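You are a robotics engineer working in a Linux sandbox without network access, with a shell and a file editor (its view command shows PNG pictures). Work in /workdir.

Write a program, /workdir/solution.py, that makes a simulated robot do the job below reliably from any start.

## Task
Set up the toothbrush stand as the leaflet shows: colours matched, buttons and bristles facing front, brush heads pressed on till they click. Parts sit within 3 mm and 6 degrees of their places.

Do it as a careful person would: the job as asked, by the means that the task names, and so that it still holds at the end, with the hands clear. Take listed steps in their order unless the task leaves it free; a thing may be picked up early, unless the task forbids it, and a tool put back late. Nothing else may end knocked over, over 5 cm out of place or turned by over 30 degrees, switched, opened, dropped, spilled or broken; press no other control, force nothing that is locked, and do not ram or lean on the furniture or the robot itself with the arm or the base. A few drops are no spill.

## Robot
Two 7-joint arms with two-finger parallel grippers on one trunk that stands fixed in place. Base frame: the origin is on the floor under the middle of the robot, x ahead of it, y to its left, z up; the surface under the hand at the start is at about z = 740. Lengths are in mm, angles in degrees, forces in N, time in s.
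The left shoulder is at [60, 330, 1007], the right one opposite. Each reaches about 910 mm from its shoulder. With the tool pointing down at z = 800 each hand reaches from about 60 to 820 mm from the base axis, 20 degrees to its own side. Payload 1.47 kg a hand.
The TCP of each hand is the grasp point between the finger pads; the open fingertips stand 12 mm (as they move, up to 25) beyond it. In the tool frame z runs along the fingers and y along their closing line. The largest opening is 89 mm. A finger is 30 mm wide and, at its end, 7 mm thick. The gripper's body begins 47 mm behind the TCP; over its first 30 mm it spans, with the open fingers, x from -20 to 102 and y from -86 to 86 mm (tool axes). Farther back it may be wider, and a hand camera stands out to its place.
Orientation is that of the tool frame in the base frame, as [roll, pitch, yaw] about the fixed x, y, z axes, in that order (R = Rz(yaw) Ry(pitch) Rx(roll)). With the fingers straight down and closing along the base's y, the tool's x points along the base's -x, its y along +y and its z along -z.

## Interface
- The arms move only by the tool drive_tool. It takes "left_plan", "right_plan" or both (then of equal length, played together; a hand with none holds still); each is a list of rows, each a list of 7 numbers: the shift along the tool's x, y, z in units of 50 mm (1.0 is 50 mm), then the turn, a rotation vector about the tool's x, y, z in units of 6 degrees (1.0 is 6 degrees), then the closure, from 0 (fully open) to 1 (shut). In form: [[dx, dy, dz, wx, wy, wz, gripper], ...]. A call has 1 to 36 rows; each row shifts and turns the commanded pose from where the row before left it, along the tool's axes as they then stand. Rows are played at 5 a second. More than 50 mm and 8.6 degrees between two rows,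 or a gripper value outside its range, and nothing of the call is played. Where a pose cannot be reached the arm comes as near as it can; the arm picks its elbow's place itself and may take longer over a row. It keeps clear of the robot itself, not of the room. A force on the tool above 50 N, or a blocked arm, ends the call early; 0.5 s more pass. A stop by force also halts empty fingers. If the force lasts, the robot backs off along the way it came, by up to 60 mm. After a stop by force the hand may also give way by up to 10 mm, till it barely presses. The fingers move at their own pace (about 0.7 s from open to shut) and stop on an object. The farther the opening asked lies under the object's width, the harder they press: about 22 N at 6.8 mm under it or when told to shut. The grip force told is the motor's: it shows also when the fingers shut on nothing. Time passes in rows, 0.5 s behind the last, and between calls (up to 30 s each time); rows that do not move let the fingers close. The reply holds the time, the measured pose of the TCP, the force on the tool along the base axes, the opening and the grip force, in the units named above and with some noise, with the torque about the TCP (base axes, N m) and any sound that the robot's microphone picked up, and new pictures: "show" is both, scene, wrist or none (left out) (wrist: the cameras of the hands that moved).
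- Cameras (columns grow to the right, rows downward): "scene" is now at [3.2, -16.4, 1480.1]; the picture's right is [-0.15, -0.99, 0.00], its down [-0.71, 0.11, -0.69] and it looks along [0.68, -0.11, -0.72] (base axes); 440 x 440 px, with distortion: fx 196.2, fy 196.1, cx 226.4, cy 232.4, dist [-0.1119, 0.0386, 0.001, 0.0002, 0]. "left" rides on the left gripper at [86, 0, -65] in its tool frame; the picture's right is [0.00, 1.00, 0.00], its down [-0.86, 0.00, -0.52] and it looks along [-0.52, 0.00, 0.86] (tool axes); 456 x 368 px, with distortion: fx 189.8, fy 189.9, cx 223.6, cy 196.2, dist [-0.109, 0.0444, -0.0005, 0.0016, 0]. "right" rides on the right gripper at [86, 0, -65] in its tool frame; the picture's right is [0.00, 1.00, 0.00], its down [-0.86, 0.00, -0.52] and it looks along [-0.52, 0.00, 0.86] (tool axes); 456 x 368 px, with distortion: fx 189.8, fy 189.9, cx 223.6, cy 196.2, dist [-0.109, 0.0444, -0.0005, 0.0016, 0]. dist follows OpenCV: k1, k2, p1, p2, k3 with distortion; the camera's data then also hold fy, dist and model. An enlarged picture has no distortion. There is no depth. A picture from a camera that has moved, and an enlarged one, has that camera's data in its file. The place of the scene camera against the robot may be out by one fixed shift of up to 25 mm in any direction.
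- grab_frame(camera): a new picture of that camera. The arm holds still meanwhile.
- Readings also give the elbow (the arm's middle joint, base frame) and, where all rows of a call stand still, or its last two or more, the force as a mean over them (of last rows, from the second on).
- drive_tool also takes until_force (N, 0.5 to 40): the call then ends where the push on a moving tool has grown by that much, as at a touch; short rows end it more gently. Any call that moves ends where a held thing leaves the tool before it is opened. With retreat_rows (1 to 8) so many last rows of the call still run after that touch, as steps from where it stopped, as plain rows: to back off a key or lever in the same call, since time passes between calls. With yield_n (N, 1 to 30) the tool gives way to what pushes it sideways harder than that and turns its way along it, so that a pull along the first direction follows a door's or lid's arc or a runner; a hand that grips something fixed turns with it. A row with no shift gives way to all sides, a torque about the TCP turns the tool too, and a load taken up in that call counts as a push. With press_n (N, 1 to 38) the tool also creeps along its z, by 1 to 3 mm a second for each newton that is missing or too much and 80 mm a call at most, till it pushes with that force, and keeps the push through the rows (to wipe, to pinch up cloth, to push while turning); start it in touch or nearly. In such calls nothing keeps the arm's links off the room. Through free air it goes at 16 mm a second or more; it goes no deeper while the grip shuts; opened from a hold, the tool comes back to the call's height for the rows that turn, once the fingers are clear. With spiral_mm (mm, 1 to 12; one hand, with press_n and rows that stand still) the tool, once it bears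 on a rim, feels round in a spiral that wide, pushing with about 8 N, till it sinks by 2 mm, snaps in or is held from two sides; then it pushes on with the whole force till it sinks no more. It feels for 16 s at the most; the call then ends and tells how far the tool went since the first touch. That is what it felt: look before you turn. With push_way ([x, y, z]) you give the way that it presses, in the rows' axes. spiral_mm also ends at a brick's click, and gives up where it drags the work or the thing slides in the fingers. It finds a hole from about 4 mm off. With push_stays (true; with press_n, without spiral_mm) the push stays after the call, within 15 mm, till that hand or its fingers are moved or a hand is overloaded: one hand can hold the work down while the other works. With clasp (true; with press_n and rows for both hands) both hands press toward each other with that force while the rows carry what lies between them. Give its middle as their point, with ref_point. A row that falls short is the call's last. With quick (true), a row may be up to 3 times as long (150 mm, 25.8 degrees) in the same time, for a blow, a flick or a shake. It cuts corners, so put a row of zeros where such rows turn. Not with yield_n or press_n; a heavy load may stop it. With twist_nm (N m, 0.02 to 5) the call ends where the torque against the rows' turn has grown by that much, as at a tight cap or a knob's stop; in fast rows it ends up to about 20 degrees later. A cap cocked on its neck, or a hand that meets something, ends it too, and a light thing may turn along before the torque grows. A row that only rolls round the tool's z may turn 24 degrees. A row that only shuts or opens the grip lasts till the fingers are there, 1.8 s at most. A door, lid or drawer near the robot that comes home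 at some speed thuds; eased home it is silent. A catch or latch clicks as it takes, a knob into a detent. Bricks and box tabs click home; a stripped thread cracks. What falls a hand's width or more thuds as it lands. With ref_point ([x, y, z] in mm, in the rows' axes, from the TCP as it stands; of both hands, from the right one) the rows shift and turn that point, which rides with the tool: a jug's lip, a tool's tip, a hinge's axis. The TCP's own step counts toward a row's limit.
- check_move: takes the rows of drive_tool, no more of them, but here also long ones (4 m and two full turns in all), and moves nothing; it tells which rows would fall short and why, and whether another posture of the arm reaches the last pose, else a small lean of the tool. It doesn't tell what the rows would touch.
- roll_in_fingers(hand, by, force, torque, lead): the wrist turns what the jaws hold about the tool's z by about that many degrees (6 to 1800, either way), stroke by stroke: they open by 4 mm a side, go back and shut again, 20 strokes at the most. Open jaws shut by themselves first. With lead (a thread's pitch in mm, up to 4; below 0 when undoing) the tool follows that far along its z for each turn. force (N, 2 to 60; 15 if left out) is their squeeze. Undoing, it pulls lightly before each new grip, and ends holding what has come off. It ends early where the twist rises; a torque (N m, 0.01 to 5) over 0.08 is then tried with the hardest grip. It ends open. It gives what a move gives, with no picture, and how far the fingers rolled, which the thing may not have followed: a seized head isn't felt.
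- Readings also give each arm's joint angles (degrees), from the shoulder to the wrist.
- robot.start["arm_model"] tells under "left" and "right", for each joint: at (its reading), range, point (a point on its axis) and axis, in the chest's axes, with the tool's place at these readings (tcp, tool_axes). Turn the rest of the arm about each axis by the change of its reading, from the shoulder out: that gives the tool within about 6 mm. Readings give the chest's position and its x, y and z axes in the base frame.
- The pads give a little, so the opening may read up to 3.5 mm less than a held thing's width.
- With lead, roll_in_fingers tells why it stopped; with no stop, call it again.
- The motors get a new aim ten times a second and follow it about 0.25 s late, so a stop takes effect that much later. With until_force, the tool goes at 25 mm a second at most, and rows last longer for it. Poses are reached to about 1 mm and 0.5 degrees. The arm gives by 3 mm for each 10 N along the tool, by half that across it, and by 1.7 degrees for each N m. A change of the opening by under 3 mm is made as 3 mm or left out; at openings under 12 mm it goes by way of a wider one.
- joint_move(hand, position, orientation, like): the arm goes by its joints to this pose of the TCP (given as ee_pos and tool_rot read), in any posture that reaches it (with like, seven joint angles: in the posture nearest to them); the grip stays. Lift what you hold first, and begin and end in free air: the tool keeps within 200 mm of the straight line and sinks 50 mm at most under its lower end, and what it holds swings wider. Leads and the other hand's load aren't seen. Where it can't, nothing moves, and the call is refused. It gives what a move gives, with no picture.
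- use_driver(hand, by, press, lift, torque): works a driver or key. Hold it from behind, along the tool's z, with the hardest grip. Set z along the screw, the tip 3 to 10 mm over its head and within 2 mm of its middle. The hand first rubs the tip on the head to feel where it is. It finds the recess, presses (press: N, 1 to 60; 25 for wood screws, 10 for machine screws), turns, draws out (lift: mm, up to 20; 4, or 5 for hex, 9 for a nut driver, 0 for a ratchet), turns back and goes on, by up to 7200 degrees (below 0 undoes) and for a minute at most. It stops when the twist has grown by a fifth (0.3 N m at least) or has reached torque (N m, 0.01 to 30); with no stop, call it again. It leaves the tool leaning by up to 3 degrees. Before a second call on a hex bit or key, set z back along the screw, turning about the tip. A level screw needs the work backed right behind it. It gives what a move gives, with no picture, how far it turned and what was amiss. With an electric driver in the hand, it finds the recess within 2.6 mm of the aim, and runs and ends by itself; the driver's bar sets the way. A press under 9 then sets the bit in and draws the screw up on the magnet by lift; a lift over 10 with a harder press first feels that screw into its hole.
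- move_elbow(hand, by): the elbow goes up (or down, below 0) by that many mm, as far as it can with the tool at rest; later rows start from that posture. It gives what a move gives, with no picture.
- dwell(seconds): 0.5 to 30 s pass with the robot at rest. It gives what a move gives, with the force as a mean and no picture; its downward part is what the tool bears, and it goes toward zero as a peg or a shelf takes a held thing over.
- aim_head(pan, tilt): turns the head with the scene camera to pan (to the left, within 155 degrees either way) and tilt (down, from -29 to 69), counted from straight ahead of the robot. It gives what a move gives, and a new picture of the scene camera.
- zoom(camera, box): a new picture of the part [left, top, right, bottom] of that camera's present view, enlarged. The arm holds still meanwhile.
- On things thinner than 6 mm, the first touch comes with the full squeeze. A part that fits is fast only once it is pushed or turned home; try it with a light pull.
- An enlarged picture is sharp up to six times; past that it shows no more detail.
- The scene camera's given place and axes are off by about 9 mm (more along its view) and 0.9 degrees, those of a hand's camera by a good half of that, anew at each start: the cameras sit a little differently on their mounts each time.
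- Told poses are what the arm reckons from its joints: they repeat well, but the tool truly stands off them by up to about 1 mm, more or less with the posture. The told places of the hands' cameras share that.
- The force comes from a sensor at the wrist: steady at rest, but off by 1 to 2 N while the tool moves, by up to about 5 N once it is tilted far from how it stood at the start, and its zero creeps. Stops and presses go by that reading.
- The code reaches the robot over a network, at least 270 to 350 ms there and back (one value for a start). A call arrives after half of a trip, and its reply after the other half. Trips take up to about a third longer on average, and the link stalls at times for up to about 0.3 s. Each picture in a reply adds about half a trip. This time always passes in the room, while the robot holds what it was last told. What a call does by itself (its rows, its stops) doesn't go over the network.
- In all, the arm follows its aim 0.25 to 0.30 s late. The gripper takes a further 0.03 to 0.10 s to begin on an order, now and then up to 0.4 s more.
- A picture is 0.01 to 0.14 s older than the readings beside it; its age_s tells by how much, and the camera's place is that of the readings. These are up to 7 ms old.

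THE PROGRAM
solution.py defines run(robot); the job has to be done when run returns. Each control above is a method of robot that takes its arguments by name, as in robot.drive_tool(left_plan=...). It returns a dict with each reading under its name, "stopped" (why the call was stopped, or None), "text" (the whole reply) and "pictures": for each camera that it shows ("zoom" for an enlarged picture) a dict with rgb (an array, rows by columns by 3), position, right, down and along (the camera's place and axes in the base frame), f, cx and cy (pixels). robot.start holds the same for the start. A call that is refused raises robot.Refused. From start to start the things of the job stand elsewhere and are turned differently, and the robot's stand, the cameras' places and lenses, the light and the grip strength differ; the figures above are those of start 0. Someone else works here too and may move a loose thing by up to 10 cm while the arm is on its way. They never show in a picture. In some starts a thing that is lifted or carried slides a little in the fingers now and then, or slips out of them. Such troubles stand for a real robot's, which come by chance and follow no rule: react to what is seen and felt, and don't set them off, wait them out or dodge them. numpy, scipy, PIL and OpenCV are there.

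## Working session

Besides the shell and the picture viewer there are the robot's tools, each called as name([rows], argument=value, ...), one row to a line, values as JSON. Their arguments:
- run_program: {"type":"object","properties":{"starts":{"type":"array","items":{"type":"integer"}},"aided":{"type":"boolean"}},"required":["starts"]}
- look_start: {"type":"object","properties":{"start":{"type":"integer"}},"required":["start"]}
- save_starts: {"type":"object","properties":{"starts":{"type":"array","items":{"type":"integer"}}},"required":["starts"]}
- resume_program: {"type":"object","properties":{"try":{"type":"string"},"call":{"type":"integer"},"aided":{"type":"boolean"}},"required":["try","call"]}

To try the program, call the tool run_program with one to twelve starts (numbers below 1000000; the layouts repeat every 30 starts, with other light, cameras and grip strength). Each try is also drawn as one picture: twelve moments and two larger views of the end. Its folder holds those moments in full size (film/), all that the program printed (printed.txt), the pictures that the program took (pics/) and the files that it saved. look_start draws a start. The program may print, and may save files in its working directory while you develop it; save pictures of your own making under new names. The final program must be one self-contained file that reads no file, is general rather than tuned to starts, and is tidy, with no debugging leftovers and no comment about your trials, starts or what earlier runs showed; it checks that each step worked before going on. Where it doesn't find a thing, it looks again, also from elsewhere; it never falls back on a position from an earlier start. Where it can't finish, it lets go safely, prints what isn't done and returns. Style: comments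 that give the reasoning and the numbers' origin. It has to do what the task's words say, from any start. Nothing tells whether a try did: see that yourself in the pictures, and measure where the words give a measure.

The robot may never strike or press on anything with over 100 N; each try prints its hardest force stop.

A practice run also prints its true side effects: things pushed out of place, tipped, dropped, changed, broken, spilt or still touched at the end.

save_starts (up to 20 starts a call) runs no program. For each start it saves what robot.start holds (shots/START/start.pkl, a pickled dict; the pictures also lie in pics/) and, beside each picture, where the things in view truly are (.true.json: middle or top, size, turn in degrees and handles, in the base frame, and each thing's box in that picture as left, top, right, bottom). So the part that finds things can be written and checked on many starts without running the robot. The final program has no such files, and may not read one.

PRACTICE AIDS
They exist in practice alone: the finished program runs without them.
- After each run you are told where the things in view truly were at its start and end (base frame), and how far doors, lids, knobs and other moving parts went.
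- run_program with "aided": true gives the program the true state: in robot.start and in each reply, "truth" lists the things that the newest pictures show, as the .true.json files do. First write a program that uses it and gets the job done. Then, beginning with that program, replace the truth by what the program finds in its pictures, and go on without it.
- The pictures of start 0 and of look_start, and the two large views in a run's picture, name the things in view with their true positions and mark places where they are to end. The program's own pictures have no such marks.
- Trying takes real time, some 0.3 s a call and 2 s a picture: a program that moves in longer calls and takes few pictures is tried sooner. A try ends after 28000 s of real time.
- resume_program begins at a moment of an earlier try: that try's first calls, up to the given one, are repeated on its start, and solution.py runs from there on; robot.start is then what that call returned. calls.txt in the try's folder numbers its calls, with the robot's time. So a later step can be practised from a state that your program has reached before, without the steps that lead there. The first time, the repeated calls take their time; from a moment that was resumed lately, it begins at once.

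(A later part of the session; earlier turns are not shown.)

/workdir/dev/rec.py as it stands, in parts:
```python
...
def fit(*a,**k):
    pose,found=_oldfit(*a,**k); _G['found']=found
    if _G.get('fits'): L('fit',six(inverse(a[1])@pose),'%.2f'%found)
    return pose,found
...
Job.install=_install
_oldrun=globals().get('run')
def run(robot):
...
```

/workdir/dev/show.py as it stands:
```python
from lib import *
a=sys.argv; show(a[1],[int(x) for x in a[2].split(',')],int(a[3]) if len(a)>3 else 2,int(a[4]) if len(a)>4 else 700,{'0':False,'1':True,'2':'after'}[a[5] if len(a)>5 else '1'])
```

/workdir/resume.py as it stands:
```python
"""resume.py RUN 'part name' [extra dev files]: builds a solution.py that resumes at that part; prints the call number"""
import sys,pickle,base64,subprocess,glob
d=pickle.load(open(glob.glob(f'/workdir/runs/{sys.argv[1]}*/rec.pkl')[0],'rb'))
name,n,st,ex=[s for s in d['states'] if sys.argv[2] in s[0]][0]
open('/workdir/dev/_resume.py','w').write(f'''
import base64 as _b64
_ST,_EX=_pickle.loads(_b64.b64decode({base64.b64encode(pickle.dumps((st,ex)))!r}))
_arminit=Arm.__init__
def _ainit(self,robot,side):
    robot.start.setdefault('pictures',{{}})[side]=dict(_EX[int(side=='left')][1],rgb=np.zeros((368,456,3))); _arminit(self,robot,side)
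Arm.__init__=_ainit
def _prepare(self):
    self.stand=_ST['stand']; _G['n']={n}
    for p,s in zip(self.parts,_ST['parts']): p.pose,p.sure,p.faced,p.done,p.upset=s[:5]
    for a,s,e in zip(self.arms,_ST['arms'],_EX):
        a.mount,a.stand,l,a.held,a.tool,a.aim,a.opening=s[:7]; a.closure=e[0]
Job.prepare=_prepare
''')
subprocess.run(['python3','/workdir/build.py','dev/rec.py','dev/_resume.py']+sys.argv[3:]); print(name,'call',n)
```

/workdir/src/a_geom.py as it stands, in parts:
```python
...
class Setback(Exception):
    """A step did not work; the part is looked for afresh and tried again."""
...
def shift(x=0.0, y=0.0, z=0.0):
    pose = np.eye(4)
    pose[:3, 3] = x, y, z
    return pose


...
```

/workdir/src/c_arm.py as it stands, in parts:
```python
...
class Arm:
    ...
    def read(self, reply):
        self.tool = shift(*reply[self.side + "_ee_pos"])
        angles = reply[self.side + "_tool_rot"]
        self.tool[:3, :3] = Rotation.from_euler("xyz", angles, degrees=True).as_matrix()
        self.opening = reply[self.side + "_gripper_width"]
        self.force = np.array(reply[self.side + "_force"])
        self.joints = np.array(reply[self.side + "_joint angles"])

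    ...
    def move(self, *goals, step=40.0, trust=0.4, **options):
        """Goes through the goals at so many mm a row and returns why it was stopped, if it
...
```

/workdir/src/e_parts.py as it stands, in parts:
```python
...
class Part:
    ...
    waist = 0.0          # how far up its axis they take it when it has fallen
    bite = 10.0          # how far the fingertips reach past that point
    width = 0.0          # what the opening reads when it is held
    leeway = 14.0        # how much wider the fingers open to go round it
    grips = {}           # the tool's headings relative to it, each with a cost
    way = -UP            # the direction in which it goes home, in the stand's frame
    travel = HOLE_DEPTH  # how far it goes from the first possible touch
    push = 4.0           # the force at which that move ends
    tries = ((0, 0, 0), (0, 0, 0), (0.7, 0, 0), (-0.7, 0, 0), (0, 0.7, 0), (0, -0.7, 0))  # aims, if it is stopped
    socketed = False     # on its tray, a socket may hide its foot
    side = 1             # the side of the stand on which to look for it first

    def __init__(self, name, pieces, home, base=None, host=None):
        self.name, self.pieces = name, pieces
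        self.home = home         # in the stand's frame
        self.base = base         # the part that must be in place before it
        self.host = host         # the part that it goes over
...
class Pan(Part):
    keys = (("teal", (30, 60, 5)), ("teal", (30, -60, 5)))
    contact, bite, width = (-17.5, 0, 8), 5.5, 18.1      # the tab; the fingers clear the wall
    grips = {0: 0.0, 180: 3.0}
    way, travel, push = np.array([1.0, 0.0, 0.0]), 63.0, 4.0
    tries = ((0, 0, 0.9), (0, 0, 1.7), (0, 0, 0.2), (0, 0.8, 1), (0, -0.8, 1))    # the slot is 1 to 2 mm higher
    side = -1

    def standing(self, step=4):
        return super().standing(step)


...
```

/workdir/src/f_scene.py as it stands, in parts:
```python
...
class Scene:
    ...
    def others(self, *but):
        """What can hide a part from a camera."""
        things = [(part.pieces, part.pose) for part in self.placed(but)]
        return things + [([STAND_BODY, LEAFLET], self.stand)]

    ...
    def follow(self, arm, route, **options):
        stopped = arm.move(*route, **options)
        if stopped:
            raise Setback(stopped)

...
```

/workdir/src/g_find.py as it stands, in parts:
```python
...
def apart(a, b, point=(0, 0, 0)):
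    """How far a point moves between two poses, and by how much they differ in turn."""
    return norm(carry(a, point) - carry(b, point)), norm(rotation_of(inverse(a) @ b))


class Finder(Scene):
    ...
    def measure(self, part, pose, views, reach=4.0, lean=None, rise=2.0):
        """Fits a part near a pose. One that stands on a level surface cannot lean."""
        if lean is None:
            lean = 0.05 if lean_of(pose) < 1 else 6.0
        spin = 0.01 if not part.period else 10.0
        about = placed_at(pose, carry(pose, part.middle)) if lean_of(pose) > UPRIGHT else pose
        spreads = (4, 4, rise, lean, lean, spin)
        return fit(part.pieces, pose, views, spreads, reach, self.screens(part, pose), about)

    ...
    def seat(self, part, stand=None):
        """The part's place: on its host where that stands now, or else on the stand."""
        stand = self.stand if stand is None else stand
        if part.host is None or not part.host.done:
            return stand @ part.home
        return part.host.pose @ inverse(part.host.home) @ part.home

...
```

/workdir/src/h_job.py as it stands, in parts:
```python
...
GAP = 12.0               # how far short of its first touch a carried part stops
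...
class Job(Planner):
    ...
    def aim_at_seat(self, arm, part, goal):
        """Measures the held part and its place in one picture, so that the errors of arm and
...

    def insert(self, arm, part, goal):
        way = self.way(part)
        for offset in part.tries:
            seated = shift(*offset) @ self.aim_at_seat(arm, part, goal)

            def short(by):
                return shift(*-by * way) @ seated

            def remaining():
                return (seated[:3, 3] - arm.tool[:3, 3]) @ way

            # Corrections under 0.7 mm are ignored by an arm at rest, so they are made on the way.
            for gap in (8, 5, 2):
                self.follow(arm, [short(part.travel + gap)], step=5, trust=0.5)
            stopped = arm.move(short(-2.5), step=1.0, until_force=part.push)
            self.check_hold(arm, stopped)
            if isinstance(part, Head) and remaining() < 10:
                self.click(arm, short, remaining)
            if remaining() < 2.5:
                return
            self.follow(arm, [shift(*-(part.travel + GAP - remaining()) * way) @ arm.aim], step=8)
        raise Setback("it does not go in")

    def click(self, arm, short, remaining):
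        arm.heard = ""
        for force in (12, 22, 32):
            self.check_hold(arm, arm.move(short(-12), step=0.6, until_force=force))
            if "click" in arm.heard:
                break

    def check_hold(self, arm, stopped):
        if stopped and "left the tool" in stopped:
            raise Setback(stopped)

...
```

View /workdir/tmp/t.png

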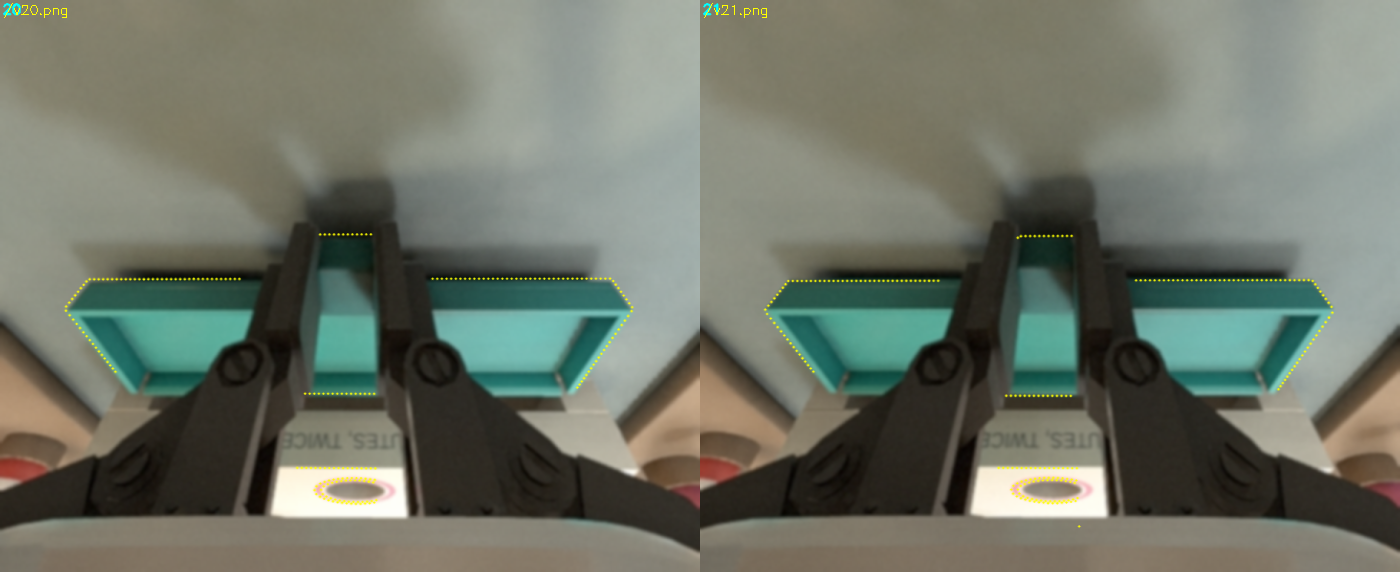

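```bash
cd /workdir && cut -c1-170 runs/013_start3/log.txt | awk '/> install drip/{p=1} p' | sed -n 65,135p; cd dev; python3 show.py 013_start3 22,23,24,25 2 700 1
```

```text
      view 22 call 89
      > in_hand left
        fit [0.09 0.18 0.33 0.01 0.1  0.02] 0.95
      < in_hand True held [ -17.73    0.78   29.02   -0.1  -175.95    0.34] mine-true [ 0.34  0.8  -0.06] dyaw 0.1 tilt 0 
      fit [-0.26  0.05 -0.06 -0.    0.    0.01] 0.20
    < aim_at_seat [377.3  115.2  773.99   0.1  175.95  -0.34]  
    # 90 t 166.7 drive l 1  [306.2 116.5 773.8] F [ 0.   0.5 -0.4] w 17.9  
    # 91 t 167.7 drive l 1  [309.1 116.5 774.8] F [ 0.1  0.  -0.6] w 17.9  
    # 92 t 168.7 drive l 1  [312.2 116.2 775.4] F [ 0.1  0.2 -0.5] w 17.9  
    # 93 t 176.7 drive l 36 {'until_force': 4.0} [348.4 116.  773.8] F [ 0.2 -0.2 -0.6] w 17.9  
    # 94 t 183.9 drive l 32 {'until_force': 4.0} [380.  115.7 773.8] F [-2.4  0.3  0.4] w 17.9  
  > release left
    # 95 t 185.6 drive l 2  [380.1 115.1 773.2] F [-2.7 -1.2  0.9] w 32.0  
    # 96 t 187.0 drive l 3  [379.7 116.4 803.1] F [-2.1 -0.4 -1.9] w 32.0  
    > look_at_stand left
      # 98 t 189.5 drive l 7  [389.7 103.3 907.4] F [0.2 0.7 1.2] w 32.0  
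      view 23 call 99
    < look_at_stand v23 [428.25 116.52 781.01  -0.    -0.01  -0.07] 
    > confirm drip pan
      fit [ 2.34  1.14 -2.03  1.81 -0.46 -0.39] 0.47
    < confirm False pose [399.71 116.35 746.09   0.02   0.05  -0.04] yaw -0.0 mine-true [-0.29  0.33  0.07] dyaw -0.0 tilt 0 
  < release RAISED Setback('it did not stay')
  > recover drip pan
    # 100 t 191.6 drive l 3  [389.5 103.4 944.7] F [0.2 0.6 1.2] w 32.0  
  > find drip pan
    > survey -26.87 0.00 0
      # 102 t 194.3 drive l 8  [ 384.7  110.6 1013.5] F [-0.1  0.1 -0.2] w 32.0  
      view 24 call 103
      # 105 t 198.7 drive l 14  [ 405.1  100.7 1013.3] F [ 0.2  0.4 -0.4] w 32.0  
      view 25 call 106
      # 108 t 203.2 drive l 14  [ 415.4  122.1 1013.5] F [ 0.2  0.1 -0.3] w 32.0  
      view 26 call 109
      > seek drip pan
      < seek False pose [399.71 116.35 746.09   0.02   0.05  -0.04] yaw -0.0 mine-true [-0.29  0.33  0.07] dyaw -0.0 tilt 0 
      > seek drip pan
      < seek False pose [399.71 116.35 746.09   0.02   0.05  -0.04] yaw -0.0 mine-true [-0.29  0.33  0.07] dyaw -0.0 tilt 0 
    > survey -70 0 0
      # 111 t 210.1 drive l 25  [ 341.4  111.3 1013.5] F [ 0.   0.3 -0.4] w 32.0  
      view 27 call 112
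      # 114 t 214.6 drive l 14  [ 361.9  101.  1013.5] F [ 0.1  0.4 -0.4] w 32.0  
      view 28 call 115
      # 117 t 219.0 drive l 14  [ 370.9  121.9 1013.6] F [ 0.   0.3 -0.4] w 32.0  
      view 29 call 118
      > seek drip pan
      < seek False pose [399.71 116.35 746.09   0.02   0.05  -0.04] yaw -0.0 mine-true [-0.29  0.33  0.07] dyaw -0.0 tilt 0 
      > seek drip pan
      < seek False pose [399.71 116.35 746.09   0.02   0.05  -0.04] yaw -0.0 mine-true [-0.29  0.33  0.07] dyaw -0.0 tilt 0 
    > survey -10 290 0
      # 120 t 225.5 drive l 23  [ 403.4  397.4 1013.6] F [ 0.   0.4 -0.5] w 32.0  
      view 30 call 121
      # 123 t 229.5 drive l 12  [ 422.   391.4 1013.6] F [-0.1  0.3 -0.1] w 32.0  
      view 31 call 124
      # 126 t 233.9 drive l 14  [ 431.6  411.6 1013.2] F [ 0.1  0.4 -0.3] w 32.0  
      view 32 call 127
      > confirm green handle
        fit [ 0.21  0.03  0.25 -0.02 -0.05  0.62] 0.77
      < confirm True pose [516.23 485.84 744.96  -0.02  -0.11  33.21] yaw 33.2 mine-true [0.66 0.56 0.96] dyaw 3.2 tilt 0 
      > confirm pink handle
        fit [ 0.32 -0.14 -0.05 -0.06 -0.06 -3.73] 0.78
      < confirm True pose [516.1  325.56 744.82  -0.13  -0.05  13.17] yaw 13.2 mine-true [0.52 0.61 0.82] dyaw -1.8 tilt 0 
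      > confirm blue handle
        fit [ 0.09  0.12 -0.47  0.01 -0.05 -3.99] 0.82
      < confirm True pose [516.16 405.76 744.59  -0.    -0.1  -24.33] yaw -24.3 mine-true [0.58 1.   0.59] dyaw 0.7 tilt 0 
      > confirm green name ring
        fit [ 0.1   0.02 -0.16  0.   -0.   -0.  ] 0.77
      < confirm True pose [316.06 406.   751.48   0.    -0.    -0.  ] yaw -0.0 mine-true [ 1.06  1.   -0.02] dyaw -0.0 tilt 0 
      > confirm pink name ring
        fit [ 0.18 -0.09  0.31 -0.   -0.   -0.  ] 0.82
      < confirm True pose [316.16 486.21 751.93  -0.    -0.    -0.  ] yaw -0.0 mine-true [1.16 1.21 0.43] dyaw -0.0 tilt 0 
      > confirm blue name ring
        fit [ 0.28  0.08  0.69 -0.   -0.   -0.  ] 0.91
```

View /workdir/tmp/t.png

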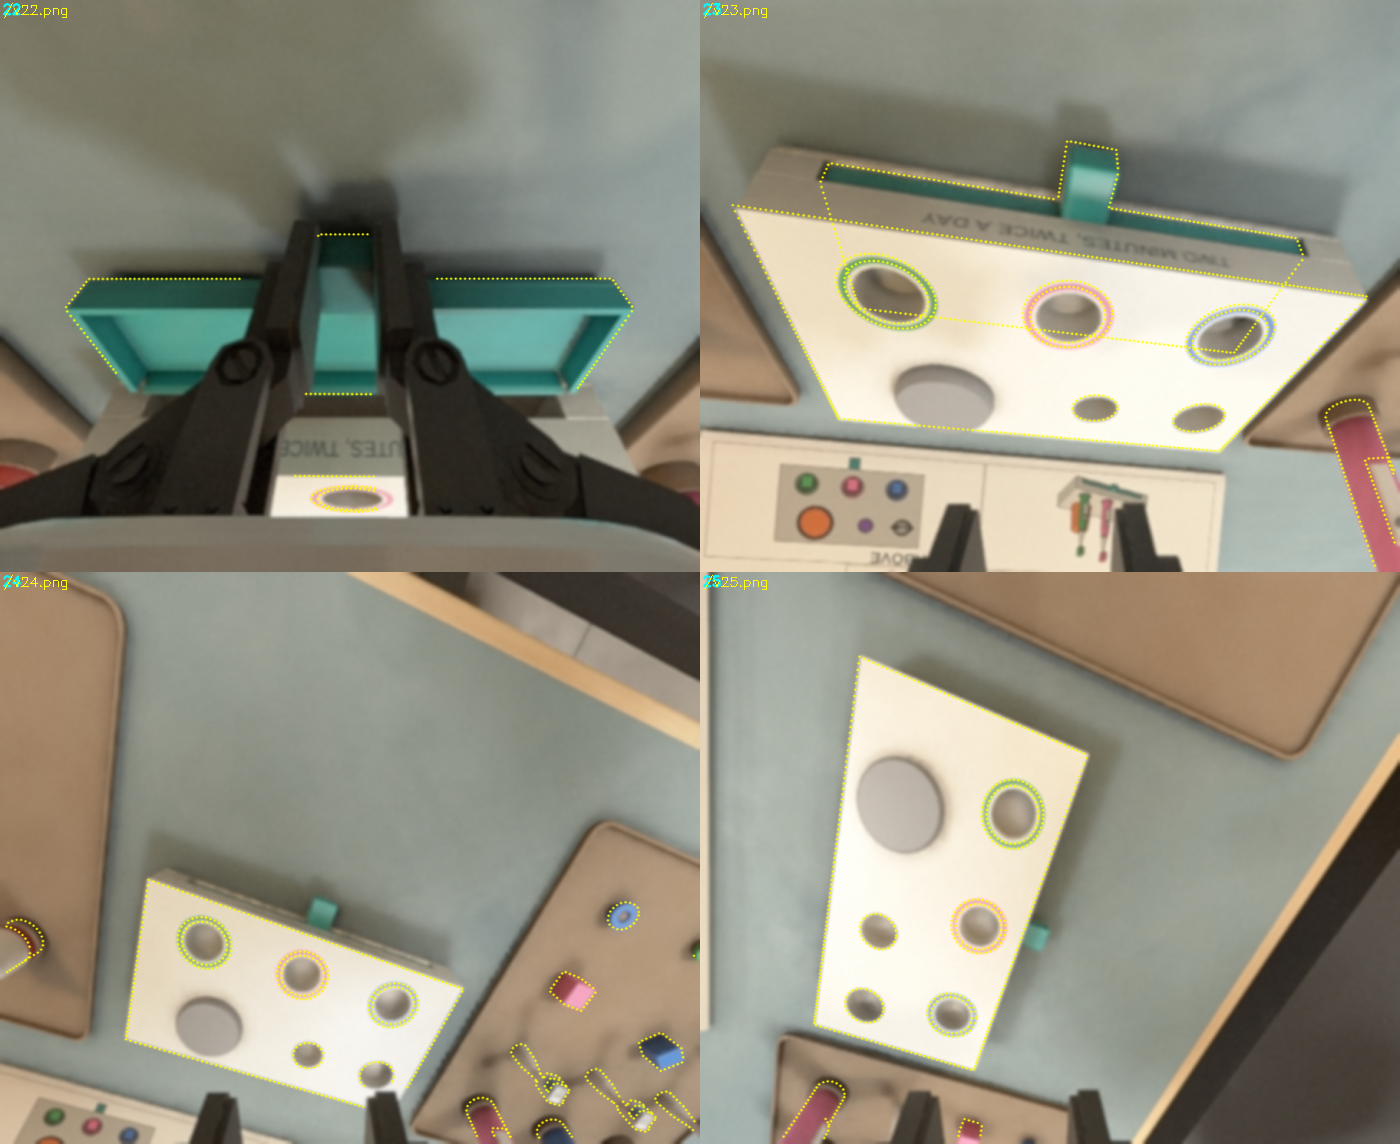

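```bash
cd /workdir && cat > edit.py <<'EOF'
def sub(f,a,b,c=1):
    f='/workdir/'+f; s=open(f).read(); assert a in s,(f,a); open(f,'w').write(s.replace(a,b,c))
def between(f,a,b,new):
    f='/workdir/'+f; s=open(f).read(); i=s.index(a); j=s.index(b,i) if b else len(s); open(f,'w').write(s[:i]+new+s[j:])
EOF
python3 - <<'EOF'
from edit import *
f='src/g_find.py'
sub(f,'''        return fit(part.pieces, pose, views, spreads, reach''','''        if isinstance(part, Pan) and apart(pose, self.seat(part))[0] < 6:        # only its tab shows
            return fit(part.pieces[1:], pose, views, (4, 0.5, 0.3, 0.05, 0.05, 0.3), reach, self.others(part))
        return fit(part.pieces, pose, views, spreads, reach''')
f='src/h_job.py'
between(f,'    def insert(self','    def click(','''    def insert(self, arm, part, goal):
        way = self.way(part)

        def short(by):
            return shift(*offset - by * way) @ seated

        def remaining():
            return (seated[:3, 3] - arm.tool[:3, 3]) @ way

        for attempt, offset in enumerate(part.tries):
            if attempt % 2 == 0:
                seated = self.aim_at_seat(arm, part, goal)
            # Corrections under 0.7 mm are ignored by an arm at rest, so they are made on the way.
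            for gap in (8, 5, 2):
                self.follow(arm, [short(part.travel + gap)], step=5, trust=0.5)
            before = np.inf
            while 1.5 < remaining() < before - 1.5:          # a brush with the wall may stop it too
                before = remaining()
                self.check_hold(arm, arm.move(short(-part.excess), step=1.0, until_force=part.push))
            if isinstance(part, Head) and remaining() < 10:
                self.click(arm, short, remaining)
            if remaining() < 2.5:
                return
            self.follow(arm, [shift(*-(part.travel + GAP - remaining()) * way) @ arm.aim], step=8)
        raise Setback("it does not go in")

''')
f='src/e_parts.py'
sub(f,'''    tries = ((0, 0, 0), (0''','''    excess = 2.5         # how far past its place it is sent, so that it surely bears
    tries = ((0, 0, 0), (0''')
between(f,'    way, travel, push = np.array([1.0','    side = -1','''    way, travel, push, excess = np.array([1.0, 0.0, 0.0]), 63.0, 4.0, 0.7
    # The slot is 1.2 mm higher and 2.6 mm wider than the pan.
    tries = [(0, y, z) for y in (0, 0.8, -0.8) for z in (0.4, -0.3, 1.1, -1.0)]
''')
sub('dev/rec.py','_oldrun=globals()','''_oldsurvey=Job.survey
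def _survey(self,*a):
    _G['surveys']=_G.get('surveys',0)+1
    if _G['surveys']>_G.get('max',8): raise RuntimeError('too many surveys')
    return _oldsurvey(self,*a)
Job.survey=_survey
_oldrun=globals()''')
EOF
python3 resume.py 013 'drip'
```

```text
drip pan call 56
```

resume_program(try="013_start3", call=56, aided=true)

```text
start 3: the program ran to its end; ended at 888 s after 493 calls; force stops 0; side effects: none; picture: runs/014_start3/film.png
truly, at the start (base frame, mm): toothbrush handle middle [515.0, 405.0, 821.0], turned -115.0 degrees; name ring middle [315.0, 325.0, 754.0], turned -90.0 degrees; bristle hood middle [400.0, 433.0, 756.0], turned 51.0 degrees; toothbrush handle middle [515.0, 325.0, 821.0], turned -75.0 degrees; name ring middle [315.0, 485.0, 754.0], turned -90.0 degrees; bristle hood middle [377.0, 325.0, 756.0], turned -90.0 degrees; toothbrush handle middle [515.0, 485.0, 821.0], turned -60.0 degrees; name ring middle [315.0, 405.0, 754.0], turned -90.0 degrees; bristle hood middle [377.0, 485.0, 756.0], turned -90.0 degrees; drip pan middle [334.0, -175.0, 751.0], turned -90.0 degrees; mint paste tube middle [485.0, -95.0, 806.0], turned -90.0 degrees; sand timer middle [409.0, -195.0, 787.0], turned -112.0 degrees; rinsing beaker middle [485.0, -245.0, 782.0], turned -90.0 degrees; click-on brush head middle [443.0, 485.0, 780.0], turned -90.0 degrees; click-on brush head middle [443.0, 405.0, 780.0], turned -90.0 degrees; click-on brush head middle [443.0, 325.0, 780.0], turned -90.0 degrees
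truly, at the end (base frame, mm): toothbrush handle middle [515.0, 405.0, 821.0], turned -115.0 degrees; name ring middle [315.0, 325.0, 754.0], turned -90.0 degrees; bristle hood middle [400.0, 433.0, 756.0], turned 51.0 degrees; toothbrush handle middle [515.0, 325.0, 821.0], turned -75.0 degrees; name ring middle [315.0, 485.0, 754.0], turned -90.0 degrees; bristle hood middle [377.0, 325.0, 756.0], turned -90.0 degrees; toothbrush handle middle [515.0, 485.0, 821.0], turned -60.0 degrees; name ring middle [315.0, 405.0, 754.0], turned -90.0 degrees; bristle hood middle [377.0, 485.0, 756.0], turned -90.0 degrees; drip pan middle [417.0, 115.0, 753.0], turned -90.0 degrees; mint paste tube middle [322.0, 64.0, 803.0], turned -90.0 degrees; sand timer middle [322.0, 170.0, 783.0], turned -113.0 degrees; rinsing beaker middle [490.0, 61.0, 819.0], turned -87.0 degrees; click-on brush head middle [443.0, 485.0, 780.0], turned -90.0 degrees; click-on brush head middle [443.0, 405.0, 780.0], turned -90.0 degrees; click-on brush head middle [443.0, 325.0, 780.0], turned -90.0 degrees
drip pan: no grip suits both its place and its seat
drip pan: no grip suits both its place and its seat
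paste tube: it does not go in
paste tube: it does not go in
paste tube: it does not go in
sand timer: it does not go in
sand timer: it does not go in
sand timer: it does not go in
beaker: it is no longer where it was
beaker: it did not stay
Traceback (most recent call last):
  File "solution.py", line 1649, in run
    try: _oldrun(robot)
         ~~~~~~~^^^^^^^
  File "solution.py", line 1548, in run
    job.install(part)
    ~~~~~~~~~~~^^^^^^
  File "solution.py", line 1639, in _install
    _STATES.append((part.name,_G['n'],_state(),[(a.closure,{k:v for k,v in a.lens.items() if k!='rgb'}) for a in self.arms])); return _oldinstall(self,part)
                                                                                                                                      ~~~~~~~~~~~^^^^^^^^^^^
  File "solution.py", line 1605, in new
    try: out=old(self,*a,**k)
             ~~~^^^^^^^^^^^^^
  File "solution.py", line 1518, in install
    self.find(part)
    ~~~~~~~~~^^^^^^
  File "solution.py", line 1605, in new
    try: out=old(self,*a,**k)
             ~~~^^^^^^^^^^^^^
  File "solution.py", line 1193, in find
    self.survey(*area, again) if area else self.survey_near(last, again)
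    ~~~~~~~~~~~^^^^^^^^^^^^^^
  File "solution.py", line 1644, in _survey
    if _G['surveys']>_G.get('max',8): raise RuntimeError('too many surveys')
                                      ^^^^^^^^^^^^^^^^^^^^^^^^^^^^^^^^^^^^^^
RuntimeError: too many surveys
```

```bash
cd /workdir && sed -i 's/stopped in row \([0-9]*\) ([a-z]* hand): the force on the tool changed.*/STOP row \1/' runs/014_start3/log.txt && cut -c1-170 runs/014_start3/log.txt | sed -n 18,125p
```

```text
    < ground None pose [ 315.53 -173.88  743.75   -0.03    0.14   -0.02] yaw -0.0 mine-true [ 0.55  1.12 -0.29] dyaw -0.0 tilt 0 
  < approach True  
  > pick left drip pan
    # 65 t 118.2 drive l 1  [ 298.1 -173.6  796.7] F [ 0.   0.2 -0.3] w 31.7  
    # 66 t 120.5 drive l 7 {'until_force': 4} [ 298.  -174.   771.6] F [0.1 0.2 0. ] w 31.7  
    # 67 t 121.9 drive l 2  [ 298.  -173.7  771.7] F [-0.1  0.4  0. ] w 17.9  
  < pick None held [ -17.48    0.03   27.98    0.02 -179.76    0.42] 
  # 69 t 125.1 drive l 10  [303.2 116.1 773.1] F [0.1 0.5 0.7] w 17.9  
  > insert left drip pan
    > aim_at_seat left drip pan
      view 2 call 70
      > in_hand left
        fit [-0.83  0.58 -1.    0.21  3.94  0.2 ] 0.97
      < in_hand True held [ -16.64    0.62   28.97   -0.3  -175.82    0.74] mine-true [ 0.3   0.65 -0.28] dyaw 0.2 tilt 4 
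      fit [-0.01  0.06  0.01  0.   -0.   -0.  ] 0.23
    < aim_at_seat [378.32 115.53 773.98   0.31 175.81  -0.74]  
    # 71 t 126.6 drive l 1  [307.7 115.7 774.1] F [ 0.   0.3 -0.5] w 17.9  
    # 72 t 127.6 drive l 1  [310.7 115.5 774.5] F [ 0.1  0.1 -0.3] w 17.9  
    # 73 t 128.6 drive l 1  [312.7 115.  774.4] F [-0.1  0.2 -0.3] w 17.9  
    # 74 t 136.6 drive l 36 {'until_force': 4.0} [349.7 115.  773.7] F [0.  0.6 0.7] w 17.9  
    # 75 t 139.7 drive l 31 {'until_force': 4.0} [359.9 115.1 773.5] F [0.  0.6 1.3] w 17.9 STOP row 11
    # 76 t 144.5 drive l 20 {'until_force': 4.0} [378.5 115.7 774.7] F [0.  0.3 0.7] w 17.9  
  > release left
    # 77 t 146.0 drive l 2  [378.9 115.6 774.6] F [0.2 0.2 0.1] w 32.0  
    # 78 t 147.4 drive l 3  [379.1 115.7 804.6] F [0.1 0.2 0.1] w 32.0  
    > look_at_stand left
      # 80 t 149.9 drive l 7  [389.3 103.3 907.3] F [-0.1  0.6  1.3] w 32.0  
      view 3 call 81
    < look_at_stand v3 [427.26 116.01 781.    -0.    -0.01  -0.03] 
    > confirm drip pan
      fit [ 1.18 -0.13 -0.15  0.01 -0.    0.06] 0.85
    < confirm True pose [398.25 115.65 746.76  -0.32   0.28  -0.18] yaw -0.2 mine-true [0.29 0.63 0.67] dyaw -0.2 tilt 0 
  > at_home drip pan
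  < at_home False off seat [ 2.67 -0.16  0.47 -0.32  0.29 -0.15] | off home [ 2.67 -0.16  0.47 -0.32  0.29 -0.15] 
  > at_home drip pan
  < at_home False off seat [ 2.67 -0.16  0.47 -0.32  0.29 -0.15] | off home [ 2.67 -0.16  0.47 -0.32  0.29 -0.15] 
  > plan drip pan
  > recover drip pan
    # 82 t 152.2 drive l 3  [389.1 102.7 945.1] F [0.1 0.5 1.3] w 32.0  
  > at_home drip pan
  < at_home False off seat [ 2.67 -0.16  0.47 -0.32  0.29 -0.15] | off home [ 2.67 -0.16  0.47 -0.32  0.29 -0.15] 
  > plan drip pan
  > recover drip pan
> install paste tube
  > at_home paste tube
  < at_home False off seat [  -5.12 -296.07  -17.62    0.02    0.01    0.47] | off home [  -5.12 -296.07  -17.62    0.02    0.01    0.47] 
  > plan paste tube
  < plan (left,[  -0.      0.    110.92 -127.28  127.28    0.  ],[489.64 201.75 763.01   0.    -0.01  -0.04])  
  > approach left paste tube
    # 85 t 157.4 drive l 16  [484.8 -93.6 944.7] F [ 0.1  0.2 -0.2] w 36.0  
    > all_in_place left
      view 4 call 86
    < all_in_place False  
    > survey 20.00 -210.07 0
      # 87 t 162.3 drive l 17  [ 349.6  449.6 1079.7] F [ 0.2  0.  -0.1] w 36.0  
      # 89 t 165.9 drive r 12  [ 430.9  -89.2 1014.8] F [-0.1 -0.4  0. ] w 88.8  
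      view 5 call 90
      # 92 t 170.3 drive r 14  [ 451.3  -79.4 1014. ] F [ 0.  -0.1  0.4] w 88.8  
      view 6 call 93
      # 95 t 174.8 drive r 14  [ 460.   -99.6 1014.3] F [-0.2  0.1  0.1] w 88.8  
      view 7 call 96
      > confirm paste tube
        fit [-0.21  0.04  0.   -0.02 -0.03 -0.6 ] 0.90
      < confirm True pose [484.12 -94.28 745.39   0.    -0.04  -0.17] yaw -0.2 mine-true [-0.92  0.72  1.89] dyaw -0.2 tilt 0 
      > confirm sand timer
        fit [ 0.04 -0.29  0.99  0.    0.   -0.  ] 0.73
      < confirm True pose [ 408.1  -194.44  743.66    0.01    0.     -0.  ] yaw -0.0 mine-true [-0.89  0.55 -0.34] dyaw 22.0 tilt 0 
      > confirm beaker
        fit [-0.16  0.13  0.1   0.04 -0.01 -0.  ] 0.88
      < confirm True pose [ 484.2  -243.66  744.26    0.07    0.01   -0.  ] yaw -0.0 mine-true [-0.79  1.29 -0.24] dyaw -0.0 tilt 0 
  < approach False  
  > plan paste tube
    # 97 check: left hand would fall short: row 14, 15, 16, 18, 19 (row 14: the arm would meet the other arm; short by 14.0 mm and 1.0 degrees; another posture of the arm
  < plan (right,[  -0.     -2.08  110.77 -123.13 -123.13   -8.61],[489.64 201.75 763.01   0.    -0.01  -0.04])  
  > approach right paste tube
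    # 100 t 181.0 drive r 17  [483.9 -95.6 915. ] F [-0.4 -0.1  0.2] w 36.0  
    view 8 call 101
    > confirm paste tube
      fit [ 0.49 -0.36 -1.61 -0.02  0.01 -2.07] 0.81
    < confirm True pose [484.6  -94.64 743.78  -0.01  -0.02  -2.24] yaw -2.2 mine-true [-0.42  0.38  0.28] dyaw -2.2 tilt 0 
    > ground paste tube
    < ground None pose [484.6  -94.58 744.    -0.03  -0.01  -2.32] yaw -2.3 mine-true [-0.41  0.46  0.5 ] dyaw -2.3 tilt 0 
  < approach True  
  > pick right paste tube
    # 102 t 182.6 drive r 1  [484.  -96.6 909.7] F [-0.5  0.   0.1] w 36.0  
    # 103 t 186.2 drive r 14 {'until_force': 4} [484.1 -96.4 854.7] F [-0.4  0.1  0.2] w 36.0  
    # 104 t 187.8 drive r 2  [483.9 -96.3 854.9] F [-0.5  0.1  0.5] w 13.6  
  < pick None held [-14.09   0.35 110.02 122.87 122.95   8.62] 
  # 106 t 193.2 drive r 19  [489.3 200.3 903. ] F [-0.4 -0.2 -0.4] w 13.6  
  > insert right paste tube
    > aim_at_seat right paste tube
      view 9 call 107
      > in_hand right
        fit [-0.35  1.43  3.47  1.67  0.53  0.08] 0.59
        fit [-0.58 -0.1   2.94  1.43  0.37  0.05] 0.47
        fit [-0.59 -2.99  1.86 -1.41 -0.09 -0.15] 0.55
        fit [ 2.08 -6.97  0.97 -2.91 -1.12 -0.16] 0.62
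        fit [ -0.39 -13.83   4.16  -7.04   0.36   0.04] 0.50
        fit [-0.74 13.63  4.01  8.28  0.45  0.09] 0.51
        fit [ -0.77 -17.27   2.93  -8.03  -0.05  -0.12] 0.54
        fit [-0.31 10.6   3.65  6.52 -0.2  -0.19] 0.50
      < in_hand True held [-12.18  -0.01 106.79 124.05 124.05   7.45] mine-true [0.56 0.61 3.04] dyaw -0.2 tilt 1 
      fit [-0.37  0.35 -0.08  0.   -0.   -0.01] 1.00
    < aim_at_seat [ 488.67  202.    870.41 -124.11 -124.01   -7.47]  
    # 108 t 195.2 drive r 2  [487.6 203.2 897. ] F [-0.3 -0.1 -0.5] w 13.6  
    # 109 t 196.2 drive r 1  [489.7 202.1 892.9] F [-0.6 -0.1 -0.4] w 13.6  
    # 110 t 197.2 drive r 1  [488.6 201.9 891. ] F [-0.2  0.2 -0.2] w 13.6  
    # 111 t 202.0 drive r 23 {'until_force': 4.0} [488.1 202.2 874.3] F [-0.8  0.6  0.6] w 13.6 STOP row 20
```

```bash
cd /workdir && grep -n "install\|view\|RAISED" runs/014_start3/log.txt | awk '{printf "%s; ", $0} END {print ""}' | tr -s ' ' | cut -c1-2600; cd dev; python3 show.py 014_start3 4,8,9,10 2 700 1
```

```text
1:> install drip pan; 10: view 0 call 61; 13: view 1 call 64; 28: view 2 call 70; 45: view 3 call 81; 61:> install paste tube; 69: view 4 call 86; 74: view 5 call 90; 76: view 6 call 93; 78: view 7 call 96; 94: view 8 call 101; 109: view 9 call 107; 135: view 10 call 120; 160: view 11 call 132; 184: < insert RAISED Setback('it does not go in'); 188: view 12 call 146; 196: view 13 call 151; 209: view 14 call 157; 212: view 15 call 160; 227: view 16 call 166; 253: view 17 call 179; 278: view 18 call 191; 302: < insert RAISED Setback('it does not go in'); 306: view 19 call 205; 314: view 20 call 210; 327: view 21 call 216; 330: view 22 call 219; 345: view 23 call 225; 371: view 24 call 238; 396: view 25 call 250; 420: < insert RAISED Setback('it does not go in'); 424: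 view 26 call 264; 432: view 27 call 269; 437:< install None cpu 7.0; 438:> install sand timer; 446: view 28 call 274; 449: view 29 call 277; 464: view 30 call 283; 490: view 31 call 296; 516: view 32 call 309; 541: < insert RAISED Setback('it does not go in'); 545: view 33 call 324; 553: view 34 call 329; 565: view 35 call 334; 568: view 36 call 337; 583: view 37 call 343; 609: view 38 call 356; 635: view 39 call 369; 660: < insert RAISED Setback('it does not go in'); 664: view 40 call 384; 672: view 41 call 389; 684: view 42 call 394; 687: view 43 call 397; 702: view 44 call 403; 728: view 45 call 416; 754: view 46 call 429; 779: < insert RAISED Setback('it does not go in'); 783: view 47 call 444; 791: view 48 call 449; 796:< install None cpu 6.7; 797:> install beaker; 805: view 49 call 454; 808: view 50 call 457; 812: < approach RAISED Setback('it is no longer where it was'); 818: view 51 call 461; 820: view 52 call 464; 822: view 53 call 467; 832: view 54 call 471; 835: view 55 call 474; 850: view 56 call 480; 871: view 57 call 488; 875: < release RAISED Setback('it did not stay'); 882: view 58 call 493; 884: view 59 call 496; 886: view 60 call 499; 902: view 61 call 502; 904: view 62 call 505; 906: view 63 call 508; 923: view 64 call 512; 925: view 65 call 515; 927: view 66 call 518; 935: view 67 call 522; 937: view 68 call 525; 939: view 69 call 528; 988: view 70 call 532; 993: view 71 call 537; 995: view 72 call 540; 1007: view 73 call 543; 1009: view 74 call 546; 1011: view 75 call 549; 1016: < find RAISED RuntimeError('too many surveys'); 1017:< install RAISED RuntimeError('too many surveys'); 1023: job.install(part); 1025: File "solution.py", line 1639, in _install; 1026: _STATES.append((part.name,_G['n'],_state(),[(a.closure,{k:v for k,v in a.lens.items() if k!='rgb'})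 for a in self.
```

View /workdir/tmp/t.png

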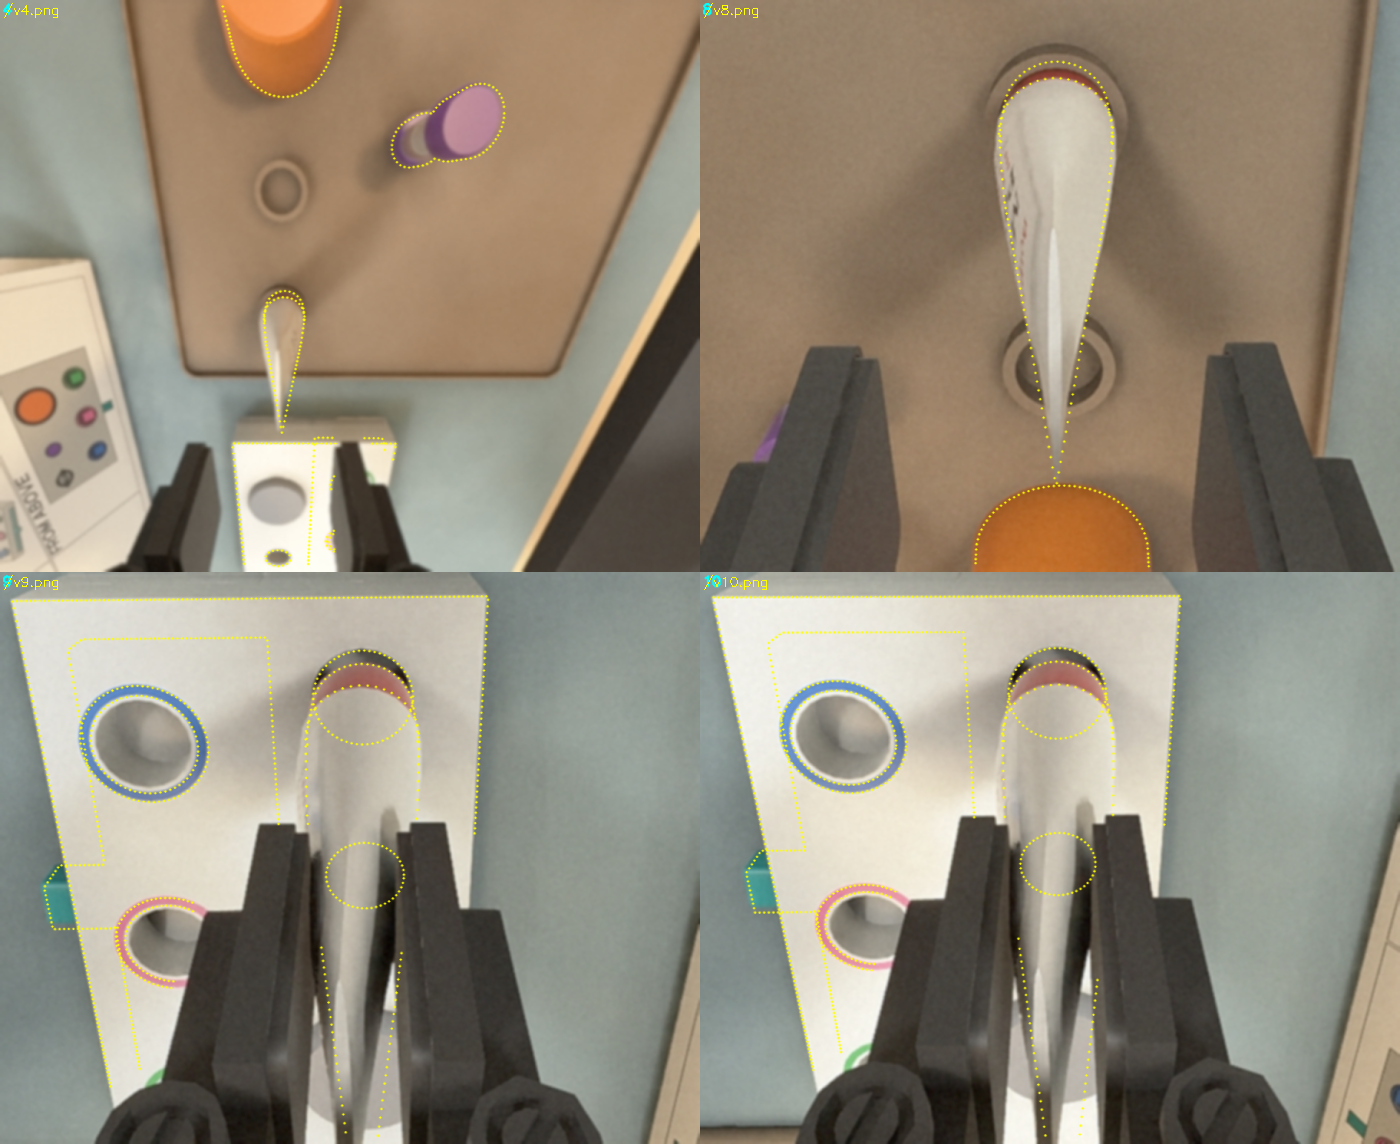

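```bash
cd /workdir && cut -c1-150 runs/014_start3/log.txt | sed -n '449,482p;805,878p' | grep -v "drive . 1 \|fit"; cd dev; python3 show.py 014_start3 29,30,50,55,56,57 3 640 1
```

```text
    view 29 call 277
    > confirm sand timer
    < confirm True pose [ 407.95 -195.79  742.34    0.01   -0.      0.  ] yaw 0.0 mine-true [-1.05 -0.8  -1.66] dyaw 23.0 tilt 0 
    > ground sand timer
    < ground None pose [ 408.27 -194.66  743.92    0.01   -0.01    0.  ] yaw 0.0 mine-true [-0.74  0.33 -0.08] dyaw 23.0 tilt 0 
  < approach True  
  > pick right sand timer
    # 279 t 448.6 drive r 8 {'until_force': 4} [ 408.5 -194.4  835.2] F [-0.3  0.  -0.1] w 37.6  
    # 280 t 450.2 drive r 2  [ 408.3 -194.6  836.4] F [-0.4 -0.1 -0.2] w 23.7  
  < pick None held [   0.09   -0.26   92.48 -142.91 -109.07   -0.05] 
  # 282 t 454.4 drive r 12  [489.3 141.7 884.9] F [-0.4 -0.3 -0.5] w 23.7  
  > insert right sand timer
    > aim_at_seat right sand timer
      view 30 call 283
      > in_hand right
      < in_hand True held [ -7.12  -0.8   93.19 141.26 107.82   5.37] mine-true [ 0.02 -3.39 -1.39] dyaw 22.4 tilt 1 
    < aim_at_seat [ 489.55  142.07  856.49 -107.53 -140.48   -4.27]  
    # 287 t 460.5 drive r 23 {'until_force': 4.0} [490.1 141.9 872.8] F [-0.3  0.1  0.3] w 23.7 STOP row 8
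    # 288 t 462.2 drive r 19 {'until_force': 4.0} [490.2 142.  872.8] F [-0.4  0.   0.4] w 23.7 STOP row 4
    # 289 t 463.4 drive r 2  [489.8 142.  886.5] F [-0.7  0.3 -0.6] w 23.7  
      view 49 call 454
    < all_in_place True  
    # 456 t 694.8 drive r 5  [ 484.5 -243.4  856.8] F [-0.2 -0.1  0. ] w 69.6  
    view 50 call 457
    > confirm beaker
    < confirm False pose [ 484.2  -243.66  744.26    0.07    0.01   -0.  ] yaw -0.0 mine-true [ 89.21 -36.71  -0.24] dyaw 11.0 tilt 0 
  < approach RAISED Setback('it is no longer where it was')
  > recover beaker
    # 458 t 697.2 drive r 6  [ 484.6 -243.5  945.7] F [-0.1  0.2 -0.2] w 69.6  
  > find beaker
    > survey 20.00 -359.42 0
      # 460 t 705.4 drive r 34  [ 430.3 -237.1 1013.1] F [-0.2  0.4 -0.2] w 69.6  
      view 51 call 461
      # 463 t 709.8 drive r 14  [ 450.7 -228.4 1012.3] F [-0.4  0.3 -0.2] w 69.6  
      view 52 call 464
      # 466 t 714.2 drive r 14  [ 460.8 -248.9 1013.8] F [-0.1  0.4 -0.4] w 69.6  
      view 53 call 467
      > seek beaker
      < seek True pose [ 393.61 -205.63  742.29    0.01    0.01   -0.  ] yaw -0.0 mine-true [-1.39  1.37 -2.21] dyaw 11.0 tilt 0 
  > at_home beaker
  < at_home False off seat [ -95.76 -267.44  -38.71    0.01    0.02    0.04] | off home [ -95.76 -267.44  -38.71    0.01    0.02    0.04] 
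  > plan beaker
  < plan (right,[  0.     0.    67.47 166.3   68.88  -0.  ],[489.54  61.75 781.01  -0.    -0.01  14.96])  
  > approach right beaker
    # 470 t 719.0 drive r 11  [ 393.6 -204.5  944.6] F [ 0.1  0.2 -0.2] w 69.6  
    > all_in_place right
      view 54 call 471
    < all_in_place True  
    # 473 t 721.7 drive r 5  [ 393.8 -205.5  853.8] F [-0.2  0.3 -0.2] w 69.6  
    view 55 call 474
    > confirm beaker
    < confirm True pose [ 395.07 -204.82  745.46    0.03   -0.01   -0.  ] yaw -0.0 mine-true [0.07 2.16 0.96] dyaw 11.0 tilt 0 
    > ground beaker
    < ground None pose [ 394.73 -205.16  744.53    0.09   -0.07   -0.  ] yaw -0.0 mine-true [-0.32  1.78  0.03] dyaw 11.0 tilt 0 
  < approach True  
  > pick right beaker
    # 476 t 726.0 drive r 10 {'until_force': 4} [ 394.9 -205.2  811.8] F [-0.1  0.  -0.2] w 69.6  
    # 477 t 728.2 drive r 2  [ 395.  -205.2  811.9] F [-0.3  0.2 -0.4] w 52.0  
  < pick None held [  -0.17   -0.11   67.37 -166.16  -68.83    0.1 ] 
  # 479 t 731.8 drive r 11  [489.5  61.8 869.8] F [-0.3  0.3 -0.8] w 52.0  
  > insert right beaker
    > aim_at_seat right beaker
      view 56 call 480
      > in_hand right
      < in_hand True held [   0.69   -0.94   67.42 -164.4   -68.12    6.19] mine-true [-1.23 -0.74  0.76] dyaw 11.8 tilt 0 
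    < aim_at_seat [492.08  65.09 848.19 153.86  88.45  -5.72]  
    # 481 t 733.7 drive r 2  [492.9  64.1 864.7] F [-0.3  0.2 -0.1] w 52.0  
    # 484 t 739.2 drive r 14 {'until_force': 4.0} [492.2  65.5 850. ] F [-0.3  0.3  0.4] w 52.0 STOP row 13
    # 485 t 740.8 drive r 5 {'until_force': 4.0} [491.9  65.5 849.9] F [-0.2  0.3  0.4] w 52.0 STOP row 4
  > release right
    # 486 t 742.4 drive r 2  [491.9  65.6 849.8] F [0.  0.2 0. ] w 70.1  
    # 487 t 744.1 drive r 4  [491.9  64.6 895.5] F [ 0.   0.2 -0.3] w 70.1  
    view 57 call 488
    > confirm beaker
    < confirm False pose [489.03  61.98 782.62   0.05   0.04  14.79] yaw 14.8 mine-true [-0.94  0.95  1.12] dyaw 11.8 tilt 0 
  < release RAISED Setback('it did not stay')
  > recover beaker
    # 489 t 746.2 drive r 4  [491.1  64.2 944.9] F [-0.3  0.  -0.5] w 70.1  
  > find beaker
```

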